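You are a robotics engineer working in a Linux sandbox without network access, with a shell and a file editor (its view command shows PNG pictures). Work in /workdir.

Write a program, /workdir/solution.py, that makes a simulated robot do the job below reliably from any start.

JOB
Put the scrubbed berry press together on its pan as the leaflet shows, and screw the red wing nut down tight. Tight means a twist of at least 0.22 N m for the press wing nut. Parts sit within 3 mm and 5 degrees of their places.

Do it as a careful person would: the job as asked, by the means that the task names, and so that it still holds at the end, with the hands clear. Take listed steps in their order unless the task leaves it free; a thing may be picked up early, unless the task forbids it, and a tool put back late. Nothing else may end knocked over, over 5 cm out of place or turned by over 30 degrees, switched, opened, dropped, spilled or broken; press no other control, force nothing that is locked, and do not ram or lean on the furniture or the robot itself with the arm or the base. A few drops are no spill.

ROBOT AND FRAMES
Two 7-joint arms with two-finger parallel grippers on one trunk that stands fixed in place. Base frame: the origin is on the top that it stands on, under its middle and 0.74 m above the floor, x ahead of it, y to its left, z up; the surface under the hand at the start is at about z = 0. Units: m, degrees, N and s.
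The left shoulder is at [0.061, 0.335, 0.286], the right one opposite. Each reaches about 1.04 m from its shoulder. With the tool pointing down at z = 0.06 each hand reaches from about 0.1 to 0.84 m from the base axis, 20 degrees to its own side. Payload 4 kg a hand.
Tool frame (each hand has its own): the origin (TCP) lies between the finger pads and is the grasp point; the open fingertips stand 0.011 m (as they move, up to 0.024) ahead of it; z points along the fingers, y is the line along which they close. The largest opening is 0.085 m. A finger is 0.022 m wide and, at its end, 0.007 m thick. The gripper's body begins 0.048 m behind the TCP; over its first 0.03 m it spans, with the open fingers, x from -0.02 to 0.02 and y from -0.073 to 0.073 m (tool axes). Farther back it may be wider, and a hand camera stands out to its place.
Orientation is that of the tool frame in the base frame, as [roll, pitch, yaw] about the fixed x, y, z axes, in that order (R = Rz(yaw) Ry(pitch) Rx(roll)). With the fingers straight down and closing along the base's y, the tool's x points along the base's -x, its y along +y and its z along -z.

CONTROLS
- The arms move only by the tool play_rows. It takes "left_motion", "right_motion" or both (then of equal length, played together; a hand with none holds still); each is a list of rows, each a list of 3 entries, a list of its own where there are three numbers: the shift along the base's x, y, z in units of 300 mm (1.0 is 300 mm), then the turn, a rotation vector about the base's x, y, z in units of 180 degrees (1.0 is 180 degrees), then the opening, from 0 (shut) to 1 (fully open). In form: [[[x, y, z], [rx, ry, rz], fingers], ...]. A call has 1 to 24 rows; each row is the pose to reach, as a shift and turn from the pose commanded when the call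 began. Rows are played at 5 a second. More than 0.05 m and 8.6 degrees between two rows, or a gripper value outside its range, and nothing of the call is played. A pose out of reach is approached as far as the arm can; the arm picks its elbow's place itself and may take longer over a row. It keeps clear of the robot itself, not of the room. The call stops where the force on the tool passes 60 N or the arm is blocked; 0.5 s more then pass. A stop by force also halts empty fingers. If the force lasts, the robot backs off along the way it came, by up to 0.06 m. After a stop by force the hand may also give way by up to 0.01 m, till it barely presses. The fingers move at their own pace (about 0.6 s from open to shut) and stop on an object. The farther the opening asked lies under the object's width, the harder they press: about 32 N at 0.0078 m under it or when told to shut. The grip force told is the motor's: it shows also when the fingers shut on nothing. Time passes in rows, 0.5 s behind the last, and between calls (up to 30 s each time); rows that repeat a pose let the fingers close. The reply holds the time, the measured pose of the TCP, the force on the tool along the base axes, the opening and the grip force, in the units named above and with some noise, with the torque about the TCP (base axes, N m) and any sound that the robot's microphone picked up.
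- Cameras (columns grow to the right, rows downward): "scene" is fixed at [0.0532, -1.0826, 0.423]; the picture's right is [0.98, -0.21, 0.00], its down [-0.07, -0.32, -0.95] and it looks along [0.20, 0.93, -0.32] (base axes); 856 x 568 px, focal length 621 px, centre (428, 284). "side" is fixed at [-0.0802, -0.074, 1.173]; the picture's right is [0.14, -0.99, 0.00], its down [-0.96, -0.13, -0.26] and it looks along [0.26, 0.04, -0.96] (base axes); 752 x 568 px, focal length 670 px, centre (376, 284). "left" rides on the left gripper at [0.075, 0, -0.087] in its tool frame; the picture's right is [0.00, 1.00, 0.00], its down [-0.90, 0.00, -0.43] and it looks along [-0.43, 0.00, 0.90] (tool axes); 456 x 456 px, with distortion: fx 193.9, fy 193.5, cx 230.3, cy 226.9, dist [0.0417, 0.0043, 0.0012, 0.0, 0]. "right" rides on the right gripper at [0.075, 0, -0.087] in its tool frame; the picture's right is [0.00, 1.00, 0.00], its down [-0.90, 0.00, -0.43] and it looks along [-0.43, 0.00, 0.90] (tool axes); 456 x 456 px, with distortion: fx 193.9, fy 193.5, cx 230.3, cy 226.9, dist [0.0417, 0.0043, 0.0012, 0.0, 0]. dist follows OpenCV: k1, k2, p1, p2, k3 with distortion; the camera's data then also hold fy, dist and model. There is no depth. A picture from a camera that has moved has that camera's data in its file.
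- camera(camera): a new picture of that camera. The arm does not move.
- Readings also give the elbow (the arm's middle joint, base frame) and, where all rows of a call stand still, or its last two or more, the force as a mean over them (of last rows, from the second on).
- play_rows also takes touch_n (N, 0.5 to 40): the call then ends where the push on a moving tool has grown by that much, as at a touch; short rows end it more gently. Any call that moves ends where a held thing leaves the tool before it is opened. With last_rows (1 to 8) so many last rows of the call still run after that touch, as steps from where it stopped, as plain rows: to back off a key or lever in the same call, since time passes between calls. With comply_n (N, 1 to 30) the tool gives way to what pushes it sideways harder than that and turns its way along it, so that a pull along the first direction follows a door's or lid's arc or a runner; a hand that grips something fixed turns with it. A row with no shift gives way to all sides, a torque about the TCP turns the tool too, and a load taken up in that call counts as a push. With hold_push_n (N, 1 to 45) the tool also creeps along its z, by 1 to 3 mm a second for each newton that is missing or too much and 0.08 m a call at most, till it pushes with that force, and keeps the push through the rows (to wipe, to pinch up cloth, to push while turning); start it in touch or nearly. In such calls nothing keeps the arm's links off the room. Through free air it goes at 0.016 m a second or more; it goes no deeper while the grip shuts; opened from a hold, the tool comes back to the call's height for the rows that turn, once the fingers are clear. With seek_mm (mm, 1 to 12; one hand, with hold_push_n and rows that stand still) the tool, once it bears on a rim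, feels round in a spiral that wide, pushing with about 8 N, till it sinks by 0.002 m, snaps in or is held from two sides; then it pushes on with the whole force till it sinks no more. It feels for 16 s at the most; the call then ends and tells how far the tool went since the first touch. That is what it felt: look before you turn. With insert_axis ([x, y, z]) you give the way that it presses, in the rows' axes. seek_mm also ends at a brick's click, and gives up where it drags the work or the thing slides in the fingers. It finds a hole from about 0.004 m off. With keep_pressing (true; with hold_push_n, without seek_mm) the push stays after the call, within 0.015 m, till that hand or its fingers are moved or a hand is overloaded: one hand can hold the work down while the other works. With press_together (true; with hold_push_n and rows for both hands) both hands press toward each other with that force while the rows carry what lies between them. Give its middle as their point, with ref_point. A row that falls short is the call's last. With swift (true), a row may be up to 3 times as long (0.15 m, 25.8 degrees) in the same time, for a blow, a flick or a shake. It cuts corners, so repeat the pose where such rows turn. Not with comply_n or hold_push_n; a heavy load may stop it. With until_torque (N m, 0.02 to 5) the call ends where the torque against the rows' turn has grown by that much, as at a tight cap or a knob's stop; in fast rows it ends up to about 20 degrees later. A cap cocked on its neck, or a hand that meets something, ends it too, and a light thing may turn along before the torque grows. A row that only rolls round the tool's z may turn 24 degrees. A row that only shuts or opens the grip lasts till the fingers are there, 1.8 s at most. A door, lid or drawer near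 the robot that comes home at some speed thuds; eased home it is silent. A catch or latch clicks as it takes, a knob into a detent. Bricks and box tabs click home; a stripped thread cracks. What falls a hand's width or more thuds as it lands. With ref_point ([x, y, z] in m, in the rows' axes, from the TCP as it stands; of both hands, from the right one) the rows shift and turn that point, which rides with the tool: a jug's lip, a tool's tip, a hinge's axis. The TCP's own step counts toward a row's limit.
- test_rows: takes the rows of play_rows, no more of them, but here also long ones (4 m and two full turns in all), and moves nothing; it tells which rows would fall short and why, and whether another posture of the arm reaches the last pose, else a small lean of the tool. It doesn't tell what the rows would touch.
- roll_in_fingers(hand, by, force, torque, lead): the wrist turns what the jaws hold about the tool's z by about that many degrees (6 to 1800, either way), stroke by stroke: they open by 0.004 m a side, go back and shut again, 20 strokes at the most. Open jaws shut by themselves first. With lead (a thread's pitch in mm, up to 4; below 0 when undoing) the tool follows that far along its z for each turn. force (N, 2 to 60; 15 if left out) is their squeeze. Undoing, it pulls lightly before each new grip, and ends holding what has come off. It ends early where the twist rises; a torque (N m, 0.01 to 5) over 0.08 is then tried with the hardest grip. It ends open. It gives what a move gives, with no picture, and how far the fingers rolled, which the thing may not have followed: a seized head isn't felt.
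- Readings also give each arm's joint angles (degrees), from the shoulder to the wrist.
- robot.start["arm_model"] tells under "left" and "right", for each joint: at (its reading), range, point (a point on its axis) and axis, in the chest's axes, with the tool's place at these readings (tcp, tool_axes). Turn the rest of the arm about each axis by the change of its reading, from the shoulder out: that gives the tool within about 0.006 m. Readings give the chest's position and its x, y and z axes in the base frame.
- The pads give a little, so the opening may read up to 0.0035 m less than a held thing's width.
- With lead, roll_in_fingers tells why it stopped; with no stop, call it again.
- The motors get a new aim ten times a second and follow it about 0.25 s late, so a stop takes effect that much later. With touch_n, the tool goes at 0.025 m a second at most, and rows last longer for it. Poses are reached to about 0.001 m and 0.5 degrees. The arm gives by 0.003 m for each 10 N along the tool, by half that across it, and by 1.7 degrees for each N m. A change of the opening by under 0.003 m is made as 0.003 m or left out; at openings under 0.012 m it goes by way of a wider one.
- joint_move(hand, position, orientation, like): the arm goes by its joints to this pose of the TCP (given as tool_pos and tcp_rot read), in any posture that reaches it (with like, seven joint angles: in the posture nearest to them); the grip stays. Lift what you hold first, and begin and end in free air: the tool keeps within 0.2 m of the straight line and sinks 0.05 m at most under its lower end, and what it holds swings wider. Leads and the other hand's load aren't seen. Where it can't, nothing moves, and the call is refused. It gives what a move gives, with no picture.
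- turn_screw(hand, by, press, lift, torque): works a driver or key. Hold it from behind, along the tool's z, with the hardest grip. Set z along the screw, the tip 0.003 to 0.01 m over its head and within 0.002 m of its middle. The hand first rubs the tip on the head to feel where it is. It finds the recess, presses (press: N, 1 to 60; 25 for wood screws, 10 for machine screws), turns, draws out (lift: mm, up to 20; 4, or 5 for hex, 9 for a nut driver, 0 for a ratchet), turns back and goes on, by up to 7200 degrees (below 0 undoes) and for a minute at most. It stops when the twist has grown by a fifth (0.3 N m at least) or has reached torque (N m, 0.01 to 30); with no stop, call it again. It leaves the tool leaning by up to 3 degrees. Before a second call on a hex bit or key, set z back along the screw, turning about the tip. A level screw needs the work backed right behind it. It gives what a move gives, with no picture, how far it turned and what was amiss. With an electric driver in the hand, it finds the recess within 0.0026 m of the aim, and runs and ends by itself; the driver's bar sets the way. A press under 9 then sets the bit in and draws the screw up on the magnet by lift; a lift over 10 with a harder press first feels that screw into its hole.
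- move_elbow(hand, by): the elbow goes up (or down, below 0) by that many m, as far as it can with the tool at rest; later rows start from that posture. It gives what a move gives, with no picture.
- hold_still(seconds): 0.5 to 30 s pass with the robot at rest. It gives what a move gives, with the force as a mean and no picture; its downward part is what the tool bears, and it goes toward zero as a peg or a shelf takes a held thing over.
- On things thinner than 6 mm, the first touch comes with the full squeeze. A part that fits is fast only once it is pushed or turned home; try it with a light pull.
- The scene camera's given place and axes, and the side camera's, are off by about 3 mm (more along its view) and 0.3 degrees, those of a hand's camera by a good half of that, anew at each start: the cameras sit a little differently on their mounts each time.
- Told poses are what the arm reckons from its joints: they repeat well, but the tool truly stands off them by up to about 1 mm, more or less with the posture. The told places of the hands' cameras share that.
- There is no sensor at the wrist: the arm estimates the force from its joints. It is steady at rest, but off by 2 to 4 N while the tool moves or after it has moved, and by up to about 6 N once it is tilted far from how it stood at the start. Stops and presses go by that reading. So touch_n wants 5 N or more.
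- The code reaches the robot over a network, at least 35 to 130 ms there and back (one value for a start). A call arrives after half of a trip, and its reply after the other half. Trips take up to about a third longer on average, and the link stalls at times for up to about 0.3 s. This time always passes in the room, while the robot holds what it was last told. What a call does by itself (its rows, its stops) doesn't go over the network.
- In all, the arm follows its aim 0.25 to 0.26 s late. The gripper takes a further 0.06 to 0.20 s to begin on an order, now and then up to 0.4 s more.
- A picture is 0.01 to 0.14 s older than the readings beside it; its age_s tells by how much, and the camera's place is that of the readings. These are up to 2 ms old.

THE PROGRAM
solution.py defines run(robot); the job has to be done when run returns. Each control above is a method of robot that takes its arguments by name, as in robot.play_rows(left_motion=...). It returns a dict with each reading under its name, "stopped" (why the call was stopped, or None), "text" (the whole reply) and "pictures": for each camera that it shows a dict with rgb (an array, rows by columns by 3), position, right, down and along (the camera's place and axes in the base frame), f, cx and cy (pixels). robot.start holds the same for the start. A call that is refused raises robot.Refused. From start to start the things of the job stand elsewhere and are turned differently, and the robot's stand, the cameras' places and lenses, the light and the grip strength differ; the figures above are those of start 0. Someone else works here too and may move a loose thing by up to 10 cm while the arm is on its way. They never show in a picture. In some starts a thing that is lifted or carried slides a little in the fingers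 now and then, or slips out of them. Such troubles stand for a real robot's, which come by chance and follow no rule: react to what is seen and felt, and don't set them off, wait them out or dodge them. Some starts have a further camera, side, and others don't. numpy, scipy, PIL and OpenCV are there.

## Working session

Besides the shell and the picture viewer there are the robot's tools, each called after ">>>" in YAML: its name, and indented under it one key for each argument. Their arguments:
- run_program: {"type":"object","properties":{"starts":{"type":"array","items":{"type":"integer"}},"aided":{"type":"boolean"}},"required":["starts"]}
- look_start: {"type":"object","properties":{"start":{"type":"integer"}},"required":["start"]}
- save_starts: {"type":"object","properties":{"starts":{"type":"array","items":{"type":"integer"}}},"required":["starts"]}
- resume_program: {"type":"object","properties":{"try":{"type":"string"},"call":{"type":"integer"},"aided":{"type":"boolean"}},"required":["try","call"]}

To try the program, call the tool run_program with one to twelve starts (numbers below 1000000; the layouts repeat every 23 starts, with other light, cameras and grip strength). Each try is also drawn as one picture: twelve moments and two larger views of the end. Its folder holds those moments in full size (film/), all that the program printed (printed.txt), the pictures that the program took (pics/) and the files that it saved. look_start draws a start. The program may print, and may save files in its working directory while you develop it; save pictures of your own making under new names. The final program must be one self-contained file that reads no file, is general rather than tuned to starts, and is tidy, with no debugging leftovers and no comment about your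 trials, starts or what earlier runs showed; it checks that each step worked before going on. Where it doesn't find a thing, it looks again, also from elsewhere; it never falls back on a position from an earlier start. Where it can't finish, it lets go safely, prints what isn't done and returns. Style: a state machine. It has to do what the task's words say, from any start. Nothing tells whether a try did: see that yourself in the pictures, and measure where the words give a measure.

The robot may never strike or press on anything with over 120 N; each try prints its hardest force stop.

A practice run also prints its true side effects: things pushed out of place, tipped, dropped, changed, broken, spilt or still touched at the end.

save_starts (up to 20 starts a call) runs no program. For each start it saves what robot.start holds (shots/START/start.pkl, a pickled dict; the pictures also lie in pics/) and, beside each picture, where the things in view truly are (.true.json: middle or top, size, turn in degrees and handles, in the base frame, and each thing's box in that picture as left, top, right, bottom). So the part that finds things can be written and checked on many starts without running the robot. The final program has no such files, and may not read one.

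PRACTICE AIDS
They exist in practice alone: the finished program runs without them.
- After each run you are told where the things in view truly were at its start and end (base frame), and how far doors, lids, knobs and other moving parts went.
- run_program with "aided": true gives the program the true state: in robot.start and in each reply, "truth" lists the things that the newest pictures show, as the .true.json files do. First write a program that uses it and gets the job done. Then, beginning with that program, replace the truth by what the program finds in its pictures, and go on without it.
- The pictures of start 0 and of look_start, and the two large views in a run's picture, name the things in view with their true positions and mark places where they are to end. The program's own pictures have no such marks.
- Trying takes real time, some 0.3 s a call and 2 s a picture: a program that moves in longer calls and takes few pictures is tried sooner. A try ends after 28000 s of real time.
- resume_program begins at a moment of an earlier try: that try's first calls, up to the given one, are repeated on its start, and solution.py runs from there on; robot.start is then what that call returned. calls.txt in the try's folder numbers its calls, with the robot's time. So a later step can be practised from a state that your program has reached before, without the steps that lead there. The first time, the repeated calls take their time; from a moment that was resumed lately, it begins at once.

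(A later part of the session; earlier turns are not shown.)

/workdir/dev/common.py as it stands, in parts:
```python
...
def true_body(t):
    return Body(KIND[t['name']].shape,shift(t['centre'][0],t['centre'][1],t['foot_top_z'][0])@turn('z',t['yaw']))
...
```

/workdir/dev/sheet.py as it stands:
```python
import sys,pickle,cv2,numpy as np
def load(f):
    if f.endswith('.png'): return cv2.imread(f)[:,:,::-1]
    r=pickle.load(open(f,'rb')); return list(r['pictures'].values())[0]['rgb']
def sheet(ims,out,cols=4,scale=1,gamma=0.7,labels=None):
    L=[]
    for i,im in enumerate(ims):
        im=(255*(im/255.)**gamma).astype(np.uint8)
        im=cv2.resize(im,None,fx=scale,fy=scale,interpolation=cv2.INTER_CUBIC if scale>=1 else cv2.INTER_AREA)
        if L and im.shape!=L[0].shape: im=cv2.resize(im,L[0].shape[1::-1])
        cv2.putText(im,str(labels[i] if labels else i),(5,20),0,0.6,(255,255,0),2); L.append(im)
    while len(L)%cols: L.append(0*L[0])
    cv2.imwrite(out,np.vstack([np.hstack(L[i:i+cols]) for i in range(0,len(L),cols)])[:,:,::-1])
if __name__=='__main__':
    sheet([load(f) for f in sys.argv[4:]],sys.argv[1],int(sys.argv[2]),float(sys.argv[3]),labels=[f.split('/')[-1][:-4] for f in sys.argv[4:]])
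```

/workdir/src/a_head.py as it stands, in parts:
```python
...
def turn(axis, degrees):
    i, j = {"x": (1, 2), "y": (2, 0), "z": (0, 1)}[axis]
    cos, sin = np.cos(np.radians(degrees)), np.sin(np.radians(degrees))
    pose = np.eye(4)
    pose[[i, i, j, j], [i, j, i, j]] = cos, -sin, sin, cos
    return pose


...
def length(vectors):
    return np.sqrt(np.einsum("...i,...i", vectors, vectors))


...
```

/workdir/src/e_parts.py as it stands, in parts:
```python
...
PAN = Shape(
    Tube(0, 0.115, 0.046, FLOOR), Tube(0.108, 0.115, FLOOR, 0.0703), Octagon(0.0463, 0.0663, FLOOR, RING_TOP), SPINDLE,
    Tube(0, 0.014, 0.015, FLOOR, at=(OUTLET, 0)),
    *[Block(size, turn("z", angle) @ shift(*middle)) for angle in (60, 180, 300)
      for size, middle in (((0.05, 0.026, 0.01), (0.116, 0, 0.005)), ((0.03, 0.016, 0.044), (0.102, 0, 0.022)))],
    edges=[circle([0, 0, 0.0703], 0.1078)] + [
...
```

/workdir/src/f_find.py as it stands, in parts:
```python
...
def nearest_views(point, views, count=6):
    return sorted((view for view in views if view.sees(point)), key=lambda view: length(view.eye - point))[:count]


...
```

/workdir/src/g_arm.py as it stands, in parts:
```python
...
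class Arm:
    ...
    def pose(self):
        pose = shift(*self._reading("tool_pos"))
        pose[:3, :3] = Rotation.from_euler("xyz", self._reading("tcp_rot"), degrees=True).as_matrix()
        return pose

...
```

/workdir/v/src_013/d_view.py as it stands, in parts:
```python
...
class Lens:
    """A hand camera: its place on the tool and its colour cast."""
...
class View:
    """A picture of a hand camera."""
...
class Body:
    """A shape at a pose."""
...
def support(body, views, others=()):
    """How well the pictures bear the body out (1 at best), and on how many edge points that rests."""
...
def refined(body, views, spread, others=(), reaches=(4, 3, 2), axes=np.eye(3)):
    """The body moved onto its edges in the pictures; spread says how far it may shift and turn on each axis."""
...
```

```bash
cd /workdir; cat >> dev/common.py <<'E'
def survey(run):
    D=pickle.load(open(f'/workdir/v/survey_{run}.pkl','rb'))
    return [View(p,Lens(m,c),t,o) for p,m,c,t,o in D['views']],Body(PAN,D['pan']),D['truth']
E
cat > dev/t12.py <<'E'
from common import *
for f in sorted(glob.glob('/workdir/v/survey_*.pkl')):
    run=f.split('survey_')[1][:-4]; V,pan,tr=survey(run)
    s=int(run.split('start')[1]); tr=json.load(open(f'/workdir/shots/{s%23}/pics/000_left.true.json'))['things']
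    t=next((t for t in tr if t['name']=='basket hoop'),None)
    if not t: print(run,'no truth'); continue
    b=true_body(t); near=nearest_views(b.middle,V); out=[]
    for a in (0,45,90,135):
        c=refined(Body(b.shape,b.pose@turn('z',a)),near,(0.004,0.004,0,0,0,5),[pan]); out.append(round(support(c,near,[pan])[0],3))
    print(run,out,[round(length(v.eye-b.middle),2) for v in near])
E
python3 dev/t12.py; for k in strainer 'drain plate' 'press plate' spacer stave hoop collar 'wing nut'; do echo "$k check:" $(cat runs/016_start{1,2,5,6,7,8,12,13,14}/printed.txt | grep -E '^@' | grep -A1 "release $k" | grep "sight $k" | grep -oE '(True|False) \[[0-9.]+' | sed 's/.*\[//' | sort -n | awk '{a[NR]=$1} END{print NR": ",a[1],a[2],a[3],a[4],a[int(NR/2)]}') " approach:" $(cat runs/016_start{1,2,5,6,7,8,12,13,14}/printed.txt | grep -E '^@' | grep -A3 "CHOOSE $k" | grep "sight $k" | grep -oE '(True|False) \[-?[0-9.]+' | sed 's/.*\[//' | sort -n | awk '{a[NR]=$1} END{print NR": ",a[1],a[2],a[3],a[4],a[5],a[int(NR/2)]}'); done; cat src/c_shapes.py | sed -n 1,121p
```

```text
016_start0 [np.float64(0.754), np.float64(0.696), np.float64(0.742), np.float64(0.703)] [np.float64(0.4), np.float64(0.43), np.float64(0.48)]
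016_start1 [np.float64(0.743), np.float64(0.693), np.float64(0.687), np.float64(0.66)] [np.float64(0.41), np.float64(0.42), np.float64(0.48), np.float64(0.58)]
016_start12 [np.float64(0.82), np.float64(0.731), np.float64(0.735), np.float64(0.771)] [np.float64(0.4), np.float64(0.44), np.float64(0.49)]
016_start13 [np.float64(0.8), np.float64(0.761), np.float64(0.776), np.float64(0.758)] [np.float64(0.4), np.float64(0.44), np.float64(0.46), np.float64(0.48)]
016_start14 [np.float64(0.728), np.float64(0.694), np.float64(0.693), np.float64(0.721)] [np.float64(0.4), np.float64(0.44), np.float64(0.46)]
016_start2 [np.float64(0.801), np.float64(0.748), np.float64(0.733), np.float64(0.729)] [np.float64(0.41), np.float64(0.41), np.float64(0.46), np.float64(0.49)]
016_start5 [np.float64(0.801), np.float64(0.712), np.float64(0.744), np.float64(0.723)] [np.float64(0.4), np.float64(0.47), np.float64(0.53)]
016_start6 [np.float64(0.794), np.float64(0.708), np.float64(0.719), np.float64(0.723)] [np.float64(0.42), np.float64(0.42), np.float64(0.44), np.float64(0.46), np.float64(0.5), np.float64(0.53)]
016_start7 [np.float64(0.756), np.float64(0.661), np.float64(0.68), np.float64(0.687)] [np.float64(0.41), np.float64(0.42), np.float64(0.48), np.float64(0.57)]
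016_start8 [np.float64(0.728), np.float64(0.661), np.float64(0.676), np.float64(0.654)] [np.float64(0.4), np.float64(0.43), np.float64(0.45), np.float64(0.53), np.float64(0.55)]
strainer check: 9: 0.67 0.69 0.71 0.77 0.77  approach: 27: 0.39 0.48 0.48 0.5 0.5 0.58
drain plate check: 10: 0.6 0.78 0.82 0.82 0.83  approach: 33: 0.72 0.72 0.72 0.73 0.74 0.79
press plate check: 9: 0.91 0.91 0.92 0.92 0.92  approach: 29: -0.01 0.84 0.86 0.86 0.87 0.89
spacer check: 26: 0.66 0.79 0.8 0.8 0.84  approach: 82: 0.02 0.02 0.76 0.77 0.77 0.88
stave check: 64: 0.63 0.73 0.74 0.75 0.85  approach: 195: 0.34 0.35 0.38 0.46 0.5 0.73
hoop check: 11: 0.31 0.33 0.49 0.76 0.79  approach: 33: 0.59 0.6 0.6 0.62 0.63 0.79
collar check: 8: 0.87 0.89 0.89 0.89 0.89  approach: 27: 0.83 0.85 0.86 0.86 0.87 0.89
wing nut check: 0:  approach: 21: 0.63 0.65 0.65 0.66 0.66 0.68


# ---------------------------------------------------------------- shapes

EDGE_SPACING = 0.0025


def segment(a, b):
    """Points along an edge, each followed by the edge's direction."""
    a, b = np.asarray(a, float), np.asarray(b, float)
    count = int(np.clip(length(b - a) / EDGE_SPACING, 2, 40))
    shares = np.arange(1, count)[:, None] / count
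    return np.hstack([a + shares * (b - a), np.tile(unit(b - a), (count - 1, 1))])


def circle(centre, radius, u=(1, 0, 0), v=(0, 1, 0)):
    angles = np.linspace(0, 2 * np.pi, int(np.clip(2 * np.pi * radius / EDGE_SPACING, 28, 96)), endpoint=False)
    cos, sin = np.cos(angles)[:, None], np.sin(angles)[:, None]
    return np.hstack([centre + radius * (cos * u + sin * v), cos * v - sin * u])


def outside(*gaps):
    """The signed distance to a solid, from the signed distances to its slabs."""
    return np.sqrt(sum(np.maximum(gap, 0) ** 2 for gap in gaps)) + np.minimum(np.maximum.reduce(gaps), 0)


class Tube:
    """A round tube or disc about the z axis."""

    def __init__(self, inner, outer, bottom, top, at=(0.0, 0.0)):
        self.inner, self.outer, self.bottom, self.top, self.at = inner, outer, bottom, top, at
        self.rims = [circle(np.array([*at, z]), radius) for radius in (inner, outer) if radius for z in (bottom, top)]

    def distance(self, points):
        radius, z = np.hypot(points[..., 0] - self.at[0], points[..., 1] - self.at[1]), points[..., 2]
        across = np.maximum(radius - self.outer, self.inner - radius) if self.inner else radius - self.outer
        return outside(across, np.maximum(z - self.top, self.bottom - z))

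    def edges(self, eye):
        to_eye = eye[:2] - self.at
        if length(to_eye) <= self.outer:
            return self.rims
        sides = np.arctan2(to_eye[1], to_eye[0]) + np.array([-1, 1]) * np.arccos(self.outer / length(to_eye))
        feet = self.at + self.outer * np.column_stack([np.cos(sides), np.sin(sides)])
        return self.rims + [segment([*foot, self.bottom], [*foot, self.top]) for foot in feet]


class Octagon:
    """An eight-sided tube about the z axis, measured to its flats; one flat faces x."""

    def __init__(self, inner, outer, bottom, top):
        self.inner, self.outer, self.bottom, self.top = inner, outer, bottom, top
        half = np.tan(np.pi / 8)
        self.rims = [segment(*apply(turn("z", angle), [(flat, -half * flat, z), (flat, half * flat, z)]))
                     for flat in (inner, outer) for z in (bottom, top) for angle in range(0, 360, 45)]

    def distance(self, points):
        x, y, z = np.abs(points[..., 0]), np.abs(points[..., 1]), points[..., 2]
        flat = np.maximum(np.maximum(x, y), (x + y) / np.sqrt(2))
        return outside(np.maximum(flat - self.outer, self.inner - flat), np.maximum(z - self.top, self.bottom - z))

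    def edges(self, eye):
        return self.rims


class Block:
    def __init__(self, size, pose):
        self.half, self.to_local = np.array(size) / 2, inverse(pose)
        corners = np.array(list(itertools.product((-1, 1), repeat=3)))
        self.rims = [segment(*apply(pose, [a * self.half, b * self.half]))
                     for a, b in itertools.combinations(corners, 2) if (a != b).sum() == 1]

    def distance(self, points):
        return outside(*np.moveaxis(np.abs(apply(self.to_local, points)) - self.half, -1, 0))

    def edges(self, eye):
        return self.rims


class Rod:
    def __init__(self, a, b, radius):
        self.a, self.b, self.radius = np.array(a, float), np.array(b, float), radius

    def distance(self, points):
        span = self.b - self.a
        share = np.clip((points - self.a) @ span / (span @ span), 0, 1)
        return length(points - self.a - share[..., None] * span) - self.radius

    def edges(self, eye):
        side = self.radius * unit(np.cross(self.b - self.a, eye - self.a))
        return [segment(self.a + offset, self.b + offset) for offset in (side, -side)]


class Ball:
    def __init__(self, centre, radius):
        self.centre, self.radius = np.array(centre, float), radius

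    def distance(self, points):
        return length(points - self.centre) - self.radius

    def edges(self, eye):
        _, u, v = np.linalg.svd((eye - self.centre)[None])[2]
        return [circle(self.centre, self.radius, u, v)]


class Shape:
    """A union of solids. Its edges are theirs, unless others are given."""

    def __init__(self, *solids, edges=None):
        self.solids, self.fixed_edges = solids, edges
        self.hulls = [np.vstack([edge[:, :3] for eye in 5 * np.eye(3) + 0.1 for edge in solid.edges(eye)])
                      for solid in solids]
        self.points = np.vstack(self.hulls)
        self.middle = (self.points.min(axis=0) + self.points.max(axis=0)) / 2
        self.radius = length(self.points - self.middle).max()

    def distance(self, points):
        return np.minimum.reduce([solid.distance(points) for solid in self.solids])

    def edges(self, eye):
        return self.fixed_edges or [edge for solid in self.solids for edge in solid.edges(eye)]
```

```bash
cd /workdir; cat build.sh; wc -l src/*; cat src/a_head.py src/b_kin.py
```

```text
#!/bin/bash
# ./build.sh            -> final program
# ./build.sh dev [file] -> with the logging hook (and an experiment that redefines run)
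cd /workdir
cat src/*.py > solution.py
if [ "$1" = dev ]; then [ -n "$2" ] && cat "$2" >> solution.py; cat dev/hook.py >> solution.py; fi
python3 -m py_compile solution.py && wc -l solution.py
   84 src/a_head.py
  120 src/b_kin.py
  121 src/c_shapes.py
  237 src/d_view.py
  138 src/e_parts.py
  155 src/f_find.py
  180 src/g_arm.py
  143 src/h_world.py
  494 src/j_job.py
 1672 total
"""Assembles the berry press on its pan and screws the wing nut down.

The parts are found with the hand cameras by fitting their known shapes to the
edges in the pictures. Each grasp is planned on a model of the arms and of what
stands on the table. A state machine (class Job) takes the parts in the
leaflet's order and checks each one before it goes on.

Lengths are in metres and angles in degrees, joint angles in radians.
"""
import itertools
from collections import Counter
from contextlib import suppress
from dataclasses import dataclass, field, replace
from functools import cached_property

import cv2
import numpy as np
from scipy.spatial import cKDTree
from scipy.spatial.transform import Rotation

UP = np.array([0.0, 0.0, 1.0])


# ---------------------------------------------------------------- poses

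def shift(x=0.0, y=0.0, z=0.0):
    pose = np.eye(4)
    pose[:3, 3] = x, y, z
    return pose


def turn(axis, degrees):
    i, j = {"x": (1, 2), "y": (2, 0), "z": (0, 1)}[axis]
    cos, sin = np.cos(np.radians(degrees)), np.sin(np.radians(degrees))
    pose = np.eye(4)
    pose[[i, i, j, j], [i, j, i, j]] = cos, -sin, sin, cos
    return pose


def inverse(pose):
    return np.linalg.inv(pose)


def apply(pose, points):
    return np.asarray(points) @ pose[:3, :3].T + pose[:3, 3]


def nudged(pose, change):
    """The pose shifted and turned about its own origin, in the outer frame's axes."""
    new = pose.copy()
    new[:3, :3] = Rotation.from_rotvec(change[3:], degrees=True).as_matrix() @ pose[:3, :3]
    new[:3, 3] += change[:3]
    return new


def difference(goal, start):
    """The change that nudges start onto goal."""
    twist = Rotation.from_matrix(goal[..., :3, :3] @ np.swapaxes(start[..., :3, :3], -1, -2))
    return np.concatenate([goal[..., :3, 3] - start[..., :3, 3], twist.as_rotvec(degrees=True)], axis=-1)


def length(vectors):
    return np.sqrt(np.einsum("...i,...i", vectors, vectors))


def unit(vectors):
    return vectors / np.maximum(length(vectors), 1e-12)[..., None]


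def wrapped(degrees, period=360.0):
    return (degrees + period / 2) % period - period / 2


def heading(vector):
    return np.degrees(np.arctan2(vector[1], vector[0]))


def angle_between(a, b):
    return np.degrees(np.arccos(np.clip(unit(a) @ unit(b), -1, 1)))


def aimed(azimuth, tilt=0.0):
    """A tool that points down, then swung by tilt toward azimuth, its camera on that side."""
    return turn("z", azimuth) @ turn("y", -tilt) @ turn("x", 180)


# ---------------------------------------------------------------- the robot's body

FULL_OPENING = 0.085


def fingertip(opening):
    """How far the fingertips stand ahead of the TCP."""
    return np.sqrt(0.0572 ** 2 - (opening / 2 - 0.0052) ** 2) - 0.0325


def hand_spheres(opening):
    """The gripper, its camera and the wrist as spheres (x, y, z, radius) in the tool frame."""
    y, tip, share = opening / 2, fingertip(opening), opening / FULL_OPENING
    knee = (0.007, y + 0.025, tip - 0.047, 0.008)
    quarter = [(0.007, y + 0.0035, tip - 0.004, 0.004), (0.0, y + 0.0035, tip - 0.004, 0.004),
               *np.linspace((0.004, y + 0.007, tip - 0.013, 0.007), (0.004, y + 0.007, tip - 0.033, 0.007), 3),
               *np.linspace(knee, (0.007, 0.058 + 0.006 * share, -0.062 - 0.026 * share, 0.008), 5),
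               *np.linspace((0.012, y + 0.008, tip - 0.046, 0.008), (0.012, 0.013, -0.079, 0.008), 5)]
    half = [(0, 0.012, -0.068, 0.02), (0, 0.024, -0.088, 0.02), (0.024, 0.012, -0.112, 0.015),
            (-0.044, 0.011, -0.093, 0.015), (-0.044, 0.011, -0.11, 0.015), (0.062, 0.028, -0.155, 0.022)]
    middle = [(0.084, 0, -0.099, 0.019), (0.055, 0, -0.113, 0.01), (0.062, 0, -0.155, 0.022),
              (0, 0, -0.125, 0.04), (0, 0, -0.16, 0.042), (0, 0, -0.2, 0.045), (0, 0, -0.25, 0.055)]
    half += [(side * x, y, z, radius) for x, y, z, radius in quarter for side in (-1, 1)]
    return np.array(middle + [(x, side * y, z, radius) for x, y, z, radius in half for side in (-1, 1)])


class Kinematics:
    """One arm's joints. The methods work on many postures (rows of joint angles) at once."""

    LINK_RADIUS = 0.065

    def __init__(self, start, hand):
        model = start["arm_model"][hand]
        chest = np.eye(4)
        chest[:3, :3], chest[:3, 3] = np.transpose(start["chest axes"]), start["chest position"]
        tool = np.eye(4)
        tool[:3, :3] = Rotation.from_matrix(np.transpose(model["tool_axes"])).as_matrix()
        tool[:3, 3] = model["tcp"]
        self.tool = chest @ tool
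        self.zero = np.radians(model["at"])
        self.low, self.high = np.radians(model["range"]).T
        self.points = apply(chest, model["point"])
        self.axes = unit(np.array(model["axis"]) @ chest[:3, :3].T)
        self.skews = np.array([np.cross(np.eye(3), axis) for axis in self.axes])
        self.shoulder = self.points[1]

    def chain(self, postures):
        """The tool's pose, and a point and the axis of each joint."""
        count = len(postures)
        angles = (postures - self.zero)[:, :, None, None]
        turns = np.eye(3) + np.sin(angles) * self.skews + (1 - np.cos(angles)) * (self.skews @ self.skews)
        frames = np.tile(np.eye(4), (count, 7, 1, 1))
        frames[..., :3, :3] = turns
        frames[..., :3, 3] = self.points - np.einsum("njab,jb->nja", turns, self.points)
        for joint in range(1, 7):
            frames[:, joint] = frames[:, joint - 1] @ frames[:, joint]
        points = np.einsum("njab,jb->nja", frames[..., :3, :3], self.points) + frames[..., :3, 3]
        return frames[:, 6] @ self.tool, points, np.einsum("njab,jb->nja", frames[..., :3, :3], self.axes)

    def pose(self, posture):
        return self.chain(posture[None])[0][0]

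    def follow(self, postures, goals, steps):
        """Postures that reach the goals with the least joint motion, as the arm does in rows."""
        for _ in range(steps):
            tools, points, axes = self.chain(postures)
            error = difference(goals, tools)
            error[:, 3:] = np.radians(error[:, 3:])
            columns = np.concatenate([np.cross(axes, tools[:, None, :3, 3] - points), axes], axis=2)
            damped = columns.transpose(0, 2, 1) @ columns + 1e-4 * np.eye(6)
            step = (columns @ np.linalg.solve(damped, error[..., None]))[..., 0]
            postures = postures + step / np.maximum(1, np.abs(step).max(axis=1) / 0.5)[:, None]
        return postures

    def reaches(self, postures, goals):
        error = difference(goals, self.chain(postures)[0])
        return (length(error[:, :3]) < 0.002) & (length(error[:, 3:]) < 1.0)

    def leeway(self, postures):
        """Degrees to the nearest joint limit."""
        return np.degrees(np.minimum(postures - self.low, self.high - postures).min(axis=1))

    def solutions(self, goals, swivels=(-50, 0, 50)):
        """Elbow-up postures for the goals, and which goal each one reaches."""
        which, swivel = np.array(list(itertools.product(range(len(goals)), swivels))).T
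        goals = goals[which]
        reach = length(self.tool[:3, 3] - self.points[5])
        wrists = goals[:, :3, 3] - reach * goals[:, :3, 2]
        postures = np.tile(np.radians([0.0, 25, 0, 100, 0, 55, 0]), (len(goals), 1))
        postures[:, 0] = np.radians(self.axes[0, 2] * heading((wrists - self.shoulder).T) + swivel)
        postures[:, 2] = np.radians(swivel)
        for _ in range(12):
            _, points, axes = self.chain(postures)
            columns = np.cross(axes, points[:, 5:6] - points)[:, [0, 1, 3]]
            damped = columns @ columns.transpose(0, 2, 1) + 1e-3 * np.eye(3)
            step = np.linalg.solve(damped, columns @ (wrists - points[:, 5])[..., None])[..., 0]
            postures[:, [0, 1, 3]] += np.clip(step, -0.4, 0.4)
        for joint in (4, 5, 6):
            tools, _, axes = self.chain(postures)
            axis, column = axes[:, joint], 0 if joint == 6 else 2
            now, wanted = np.cross(axis, tools[:, :3, column]), np.cross(axis, goals[:, :3, column])
            postures[:, joint] += np.arctan2((np.cross(now, wanted) * axis).sum(1), (now * wanted).sum(1))
        flipped = postures * [1, 1, 1, 1, 1, -1, 1] + [0, 0, 0, 0, np.pi, 0, np.pi]
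        goals, which = np.concatenate([goals, goals]), np.concatenate([which, which])
        postures = wrapped(self.follow(np.concatenate([postures, flipped]), goals, 3), 2 * np.pi)
        good = self.reaches(postures, goals) & (self.leeway(postures) > 3)
        return postures[good], which[good]

    def spheres(self, postures, carried):
        """The hand's and the links' spheres; carried holds those that ride with the tool."""
        tools, points, _ = self.chain(postures)
        carried = np.broadcast_to(carried, (len(postures),) + carried.shape[-2:])
        hand = carried.copy()
        hand[..., :3] = carried[..., :3] @ tools[:, :3, :3].transpose(0, 2, 1) + tools[:, None, :3, 3]
        shoulder, elbow, wrist = points[:, 1:2], points[:, 3:4], points[:, 5:6]
        centres = np.concatenate([shoulder + np.linspace(0.55, 1, 4)[:, None] * (elbow - shoulder),
                                  elbow + np.linspace(0.2, 1, 5)[:, None] * (wrist - elbow)], axis=1)
        return hand, np.pad(centres, ((0, 0), (0, 0), (0, 1)), constant_values=self.LINK_RADIUS)
```

```bash
cd /workdir; cat src/c_shapes.py src/e_parts.py
```

```text
# ---------------------------------------------------------------- shapes

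EDGE_SPACING = 0.0025


def segment(a, b):
    """Points along an edge, each followed by the edge's direction."""
    a, b = np.asarray(a, float), np.asarray(b, float)
    count = int(np.clip(length(b - a) / EDGE_SPACING, 2, 40))
    shares = np.arange(1, count)[:, None] / count
    return np.hstack([a + shares * (b - a), np.tile(unit(b - a), (count - 1, 1))])


def circle(centre, radius, u=(1, 0, 0), v=(0, 1, 0)):
    angles = np.linspace(0, 2 * np.pi, int(np.clip(2 * np.pi * radius / EDGE_SPACING, 28, 96)), endpoint=False)
    cos, sin = np.cos(angles)[:, None], np.sin(angles)[:, None]
    return np.hstack([centre + radius * (cos * u + sin * v), cos * v - sin * u])


def outside(*gaps):
    """The signed distance to a solid, from the signed distances to its slabs."""
    return np.sqrt(sum(np.maximum(gap, 0) ** 2 for gap in gaps)) + np.minimum(np.maximum.reduce(gaps), 0)


class Tube:
    """A round tube or disc about the z axis."""

    def __init__(self, inner, outer, bottom, top, at=(0.0, 0.0)):
        self.inner, self.outer, self.bottom, self.top, self.at = inner, outer, bottom, top, at
        self.rims = [circle(np.array([*at, z]), radius) for radius in (inner, outer) if radius for z in (bottom, top)]

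    def distance(self, points):
        radius, z = np.hypot(points[..., 0] - self.at[0], points[..., 1] - self.at[1]), points[..., 2]
        across = np.maximum(radius - self.outer, self.inner - radius) if self.inner else radius - self.outer
        return outside(across, np.maximum(z - self.top, self.bottom - z))

    def edges(self, eye):
        to_eye = eye[:2] - self.at
        if length(to_eye) <= self.outer:
            return self.rims
        sides = np.arctan2(to_eye[1], to_eye[0]) + np.array([-1, 1]) * np.arccos(self.outer / length(to_eye))
        feet = self.at + self.outer * np.column_stack([np.cos(sides), np.sin(sides)])
        return self.rims + [segment([*foot, self.bottom], [*foot, self.top]) for foot in feet]


class Octagon:
    """An eight-sided tube about the z axis, measured to its flats; one flat faces x."""

    def __init__(self, inner, outer, bottom, top):
        self.inner, self.outer, self.bottom, self.top = inner, outer, bottom, top
        half = np.tan(np.pi / 8)
        self.rims = [segment(*apply(turn("z", angle), [(flat, -half * flat, z), (flat, half * flat, z)]))
                     for flat in (inner, outer) for z in (bottom, top) for angle in range(0, 360, 45)]

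    def distance(self, points):
        x, y, z = np.abs(points[..., 0]), np.abs(points[..., 1]), points[..., 2]
        flat = np.maximum(np.maximum(x, y), (x + y) / np.sqrt(2))
        return outside(np.maximum(flat - self.outer, self.inner - flat), np.maximum(z - self.top, self.bottom - z))

    def edges(self, eye):
        return self.rims


class Block:
    def __init__(self, size, pose):
        self.half, self.to_local = np.array(size) / 2, inverse(pose)
        corners = np.array(list(itertools.product((-1, 1), repeat=3)))
        self.rims = [segment(*apply(pose, [a * self.half, b * self.half]))
                     for a, b in itertools.combinations(corners, 2) if (a != b).sum() == 1]

    def distance(self, points):
        return outside(*np.moveaxis(np.abs(apply(self.to_local, points)) - self.half, -1, 0))

    def edges(self, eye):
        return self.rims


class Rod:
    def __init__(self, a, b, radius):
        self.a, self.b, self.radius = np.array(a, float), np.array(b, float), radius

    def distance(self, points):
        span = self.b - self.a
        share = np.clip((points - self.a) @ span / (span @ span), 0, 1)
        return length(points - self.a - share[..., None] * span) - self.radius

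    def edges(self, eye):
        side = self.radius * unit(np.cross(self.b - self.a, eye - self.a))
        return [segment(self.a + offset, self.b + offset) for offset in (side, -side)]


class Ball:
    def __init__(self, centre, radius):
        self.centre, self.radius = np.array(centre, float), radius

    def distance(self, points):
        return length(points - self.centre) - self.radius

    def edges(self, eye):
        _, u, v = np.linalg.svd((eye - self.centre)[None])[2]
        return [circle(self.centre, self.radius, u, v)]


class Shape:
    """A union of solids. Its edges are theirs, unless others are given."""

    def __init__(self, *solids, edges=None):
        self.solids, self.fixed_edges = solids, edges
        self.hulls = [np.vstack([edge[:, :3] for eye in 5 * np.eye(3) + 0.1 for edge in solid.edges(eye)])
                      for solid in solids]
        self.points = np.vstack(self.hulls)
        self.middle = (self.points.min(axis=0) + self.points.max(axis=0)) / 2
        self.radius = length(self.points - self.middle).max()

    def distance(self, points):
        return np.minimum.reduce([solid.distance(points) for solid in self.solids])

    def edges(self, eye):
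        return self.fixed_edges or [edge for solid in self.solids for edge in solid.edges(eye)]


# ---------------------------------------------------------------- the press and its parts

FLOOR = 0.055
RING_TOP = 0.0686
SPINDLE_TOP = 0.19
OUTLET = 0.090
POCKET = 0.056
POCKET_ANGLES = range(0, 360, 45)

# The pan's frame lies on the table under the spindle, its x axis toward the outlet.
SPINDLE = Tube(0, 0.007, FLOOR, SPINDLE_TOP)
PAN = Shape(
    Tube(0, 0.115, 0.046, FLOOR), Tube(0.108, 0.115, FLOOR, 0.0703), Octagon(0.0463, 0.0663, FLOOR, RING_TOP), SPINDLE,
    Tube(0, 0.014, 0.015, FLOOR, at=(OUTLET, 0)),
    *[Block(size, turn("z", angle) @ shift(*middle)) for angle in (60, 180, 300)
      for size, middle in (((0.05, 0.026, 0.01), (0.116, 0, 0.005)), ((0.03, 0.016, 0.044), (0.102, 0, 0.022)))],
    edges=[circle([0, 0, 0.0703], 0.1078)] + [
        segment(*apply(turn("z", angle), [(flat, -half, RING_TOP), (flat, half, RING_TOP)]))
        for flat, half in ((0.0462, 0.017), (0.0502, 0.016), (0.0615, 0.016), (0.0663, 0.025))
        for angle in POCKET_ANGLES])

# The leaflet's frame lies under the middle of its lower edge, its x axis toward the back.
SHEET = Block((0.002, 0.42, 0.297), shift(z=0.003) @ turn("y", 30) @ shift(z=0.1485))
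LEAFLET = Shape(SHEET, Block((0.19, 0.42, 0.002), shift(0.1, 0, 0.001)), Block((0.08, 0.3, 0.15), shift(0.15, 0, 0.075)),
                edges=SHEET.rims)

TRUNK = Shape(Tube(0, 0.052, 0, 0.047), Tube(0, 0.042, 0, 0.085), Block((0.19, 0.054, 0.024), shift(-0.016, 0.006, 0.091)),
              Rod((0, 0, 0.1), (-0.155, 0, 0.72), 0.018), Ball((-0.11, 0, 0.83), 0.15))

RACK_BLOCK = Block((0.128, 0.184, 0.022), shift(z=0.011))
RACK = Shape(RACK_BLOCK)
SLOTS = [shift(x, y, 0.006) for x in (-0.033, 0.033) for y in (-0.069, -0.023, 0.023, 0.069)]


def stave_block(pose=np.eye(4)):
    return Block((0.036, 0.01, 0.095), pose @ shift(z=0.0475))


def rack_shape(filled):
    """The rack with a stave in each slot that is filled, and the mouths of the other slots."""
    return Shape(RACK_BLOCK, *[stave_block(slot) if full else Block((0.038, 0.012, 0), slot @ shift(z=0.016))
                               for slot, full in zip(SLOTS, filled)])


@dataclass(eq=False)
class Grip:
    """The tool's pose in a part's frame, and the part's width between the pads."""
    pose: np.ndarray
    width: float


def grips(width, lowest, depth, tilts, at=(0.0, 0.0), azimuths=(0,)):
    """Grips on an upright part, tilted about the closing line.

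    The pads reach down to lowest, and their point depth behind the fingertips lies over the point at.
    """
    heights = lowest + depth * np.cos(np.radians(tilts)) + 0.011 * np.abs(np.sin(np.radians(tilts)))
    return [Grip(shift(*at, height) @ aimed(azimuth, tilt) @ shift(z=depth - fingertip(width)), width)
            for tilt, height in zip(tilts, heights) for azimuth in azimuths]


@dataclass(eq=False)
class Kind:
    """A kind of thing, with its grips, the best first.

    Its hue is as View.hues gives it. A turn by period about its z axis leaves it the same (0: any turn).
    A body of the kind counts as seen from the support sure on.
    """
    name: str
    shape: Shape
    hue: tuple
    period: int = 0
    sure: float = 0.5
    grips: list = ()

    @property
    def turns(self):
        return np.array([turn("z", angle) for angle in range(0, 360, self.period or 15)])


METAL = (0.0, 0.0)
STRAINER = Kind(
    "strainer", Shape(Tube(0, 0.0095, 0, 0.012), Tube(0, 0.0145, 0.012, 0.014), Tube(0, 0.0125, 0.014, 0.033)),
    METAL, 0, 0.35, grips(0.025, 0.0165, 0.01, (0, -20, 20, 40, 55, -40)))
DRAIN_PLATE = Kind(
    "drain plate", Shape(Tube(0.00775, 0.045, 0, 0.0035), Tube(0.00775, 0.0115, 0.0035, 0.02)),
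    METAL, 0, 0.5, grips(0.023, 0.0045, 0.009, (50, 56, -42, 0, 14)))
PRESS_PLATE = Kind(
    "press plate", Shape(Tube(0.0125, 0.045, 0, 0.016), Tube(0.0125, 0.025, 0.016, 0.03)),
    (0.15, 0.17), 0, 0.55, grips(0.05, 0.017, 0.01, (40, 50, -38, 0, 20)))
SPACER = Kind(
    "spacer", Shape(Tube(0.00775, 0.027, 0, 0.022)),
    (0.26, 0.21), 0, 0.55, grips(0.054, 0.002, 0.01, (40, 25, 50, 0, -35)))
STAVE = Kind(
    "stave", Shape(stave_block()),
    (0.2, 0.29), 180, 0.3, grips(0.01, 0.077, 0.009, (0,)) + grips(0.01, 0.072, 0.01, (-20, 20, -35, 35, 50)))
HOOP = Kind(
    "hoop", Shape(Octagon(0.054, 0.065, 0.017, 0.0205), Octagon(0.062, 0.065, 0, 0.017),
                  *[Block((0.004, 0.028, 0.024), shift(x, 0, 0.032)) for x in (-0.063, 0.063)]),
    METAL, 180, 0.45, grips(0.004, 0.0235, 0.01, (0, 20, -20, 35, -35), (0.063, 0), (90, -90)))
COLLAR = Kind(
    "collar", Shape(Tube(0.00775, 0.022, 0, 0.01)),
    (0.24, 0.9), 0, 0.5, grips(0.044, 0.001, 0.005, (0,)) + grips(0.044, 0.001, 0.012, (35, 50, -35)))
NUT = Kind(
    "wing nut", Shape(Tube(0.0075, 0.0155, 0, 0.03),
                      *[Rod((side * 0.016, 0, 0.021), (side * 0.045, 0, 0.021), 0.0055) for side in (-1, 1)],
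                      *[Ball((side * 0.05, 0, 0.021), 0.0095) for side in (-1, 1)]),
    (0.8, 0.08), 180, 0.45, grips(0.031, 0.008, 0.01, (0, 20, -20, 40)))
FULL_RACK = Kind(
    "stave rack", Shape(RACK_BLOCK, *map(stave_block, SLOTS),
                        edges=[edge for edge in RACK_BLOCK.rims if edge[:, 2].min() > 0.02]), (0.19, 0.24), 180)


@dataclass(eq=False)
class Seat:
    """Where a part is put, in the pan's frame, and the height at which its underside first meets its guide.

    thread is the last stretch of its way, over which it has to be screwed.
    """
    kind: Kind
    pose: np.ndarray
    entry: float
    any_turn: bool = False
    thread: float = 0.0


STAVE_TOP = FLOOR + 0.095
# In the leaflet's order.
SEATS = [Seat(STRAINER, shift(OUTLET, 0, FLOOR - 0.012), FLOOR),
         Seat(DRAIN_PLATE, shift(z=FLOOR), SPINDLE_TOP),
         Seat(PRESS_PLATE, shift(z=FLOOR + 0.004), SPINDLE_TOP),
         *[Seat(SPACER, shift(z=FLOOR + 0.034 + 0.022 * below), SPINDLE_TOP) for below in range(3)],
         *[Seat(STAVE, turn("z", angle) @ shift(POCKET, 0, FLOOR) @ turn("z", 90), RING_TOP) for angle in POCKET_ANGLES],
         Seat(HOOP, shift(z=STAVE_TOP - 0.017) @ turn("z", 90), STAVE_TOP),
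         Seat(COLLAR, shift(z=FLOOR + 0.1), SPINDLE_TOP),
         Seat(NUT, shift(z=FLOOR + 0.11), SPINDLE_TOP, any_turn=True, thread=0.011)]
```

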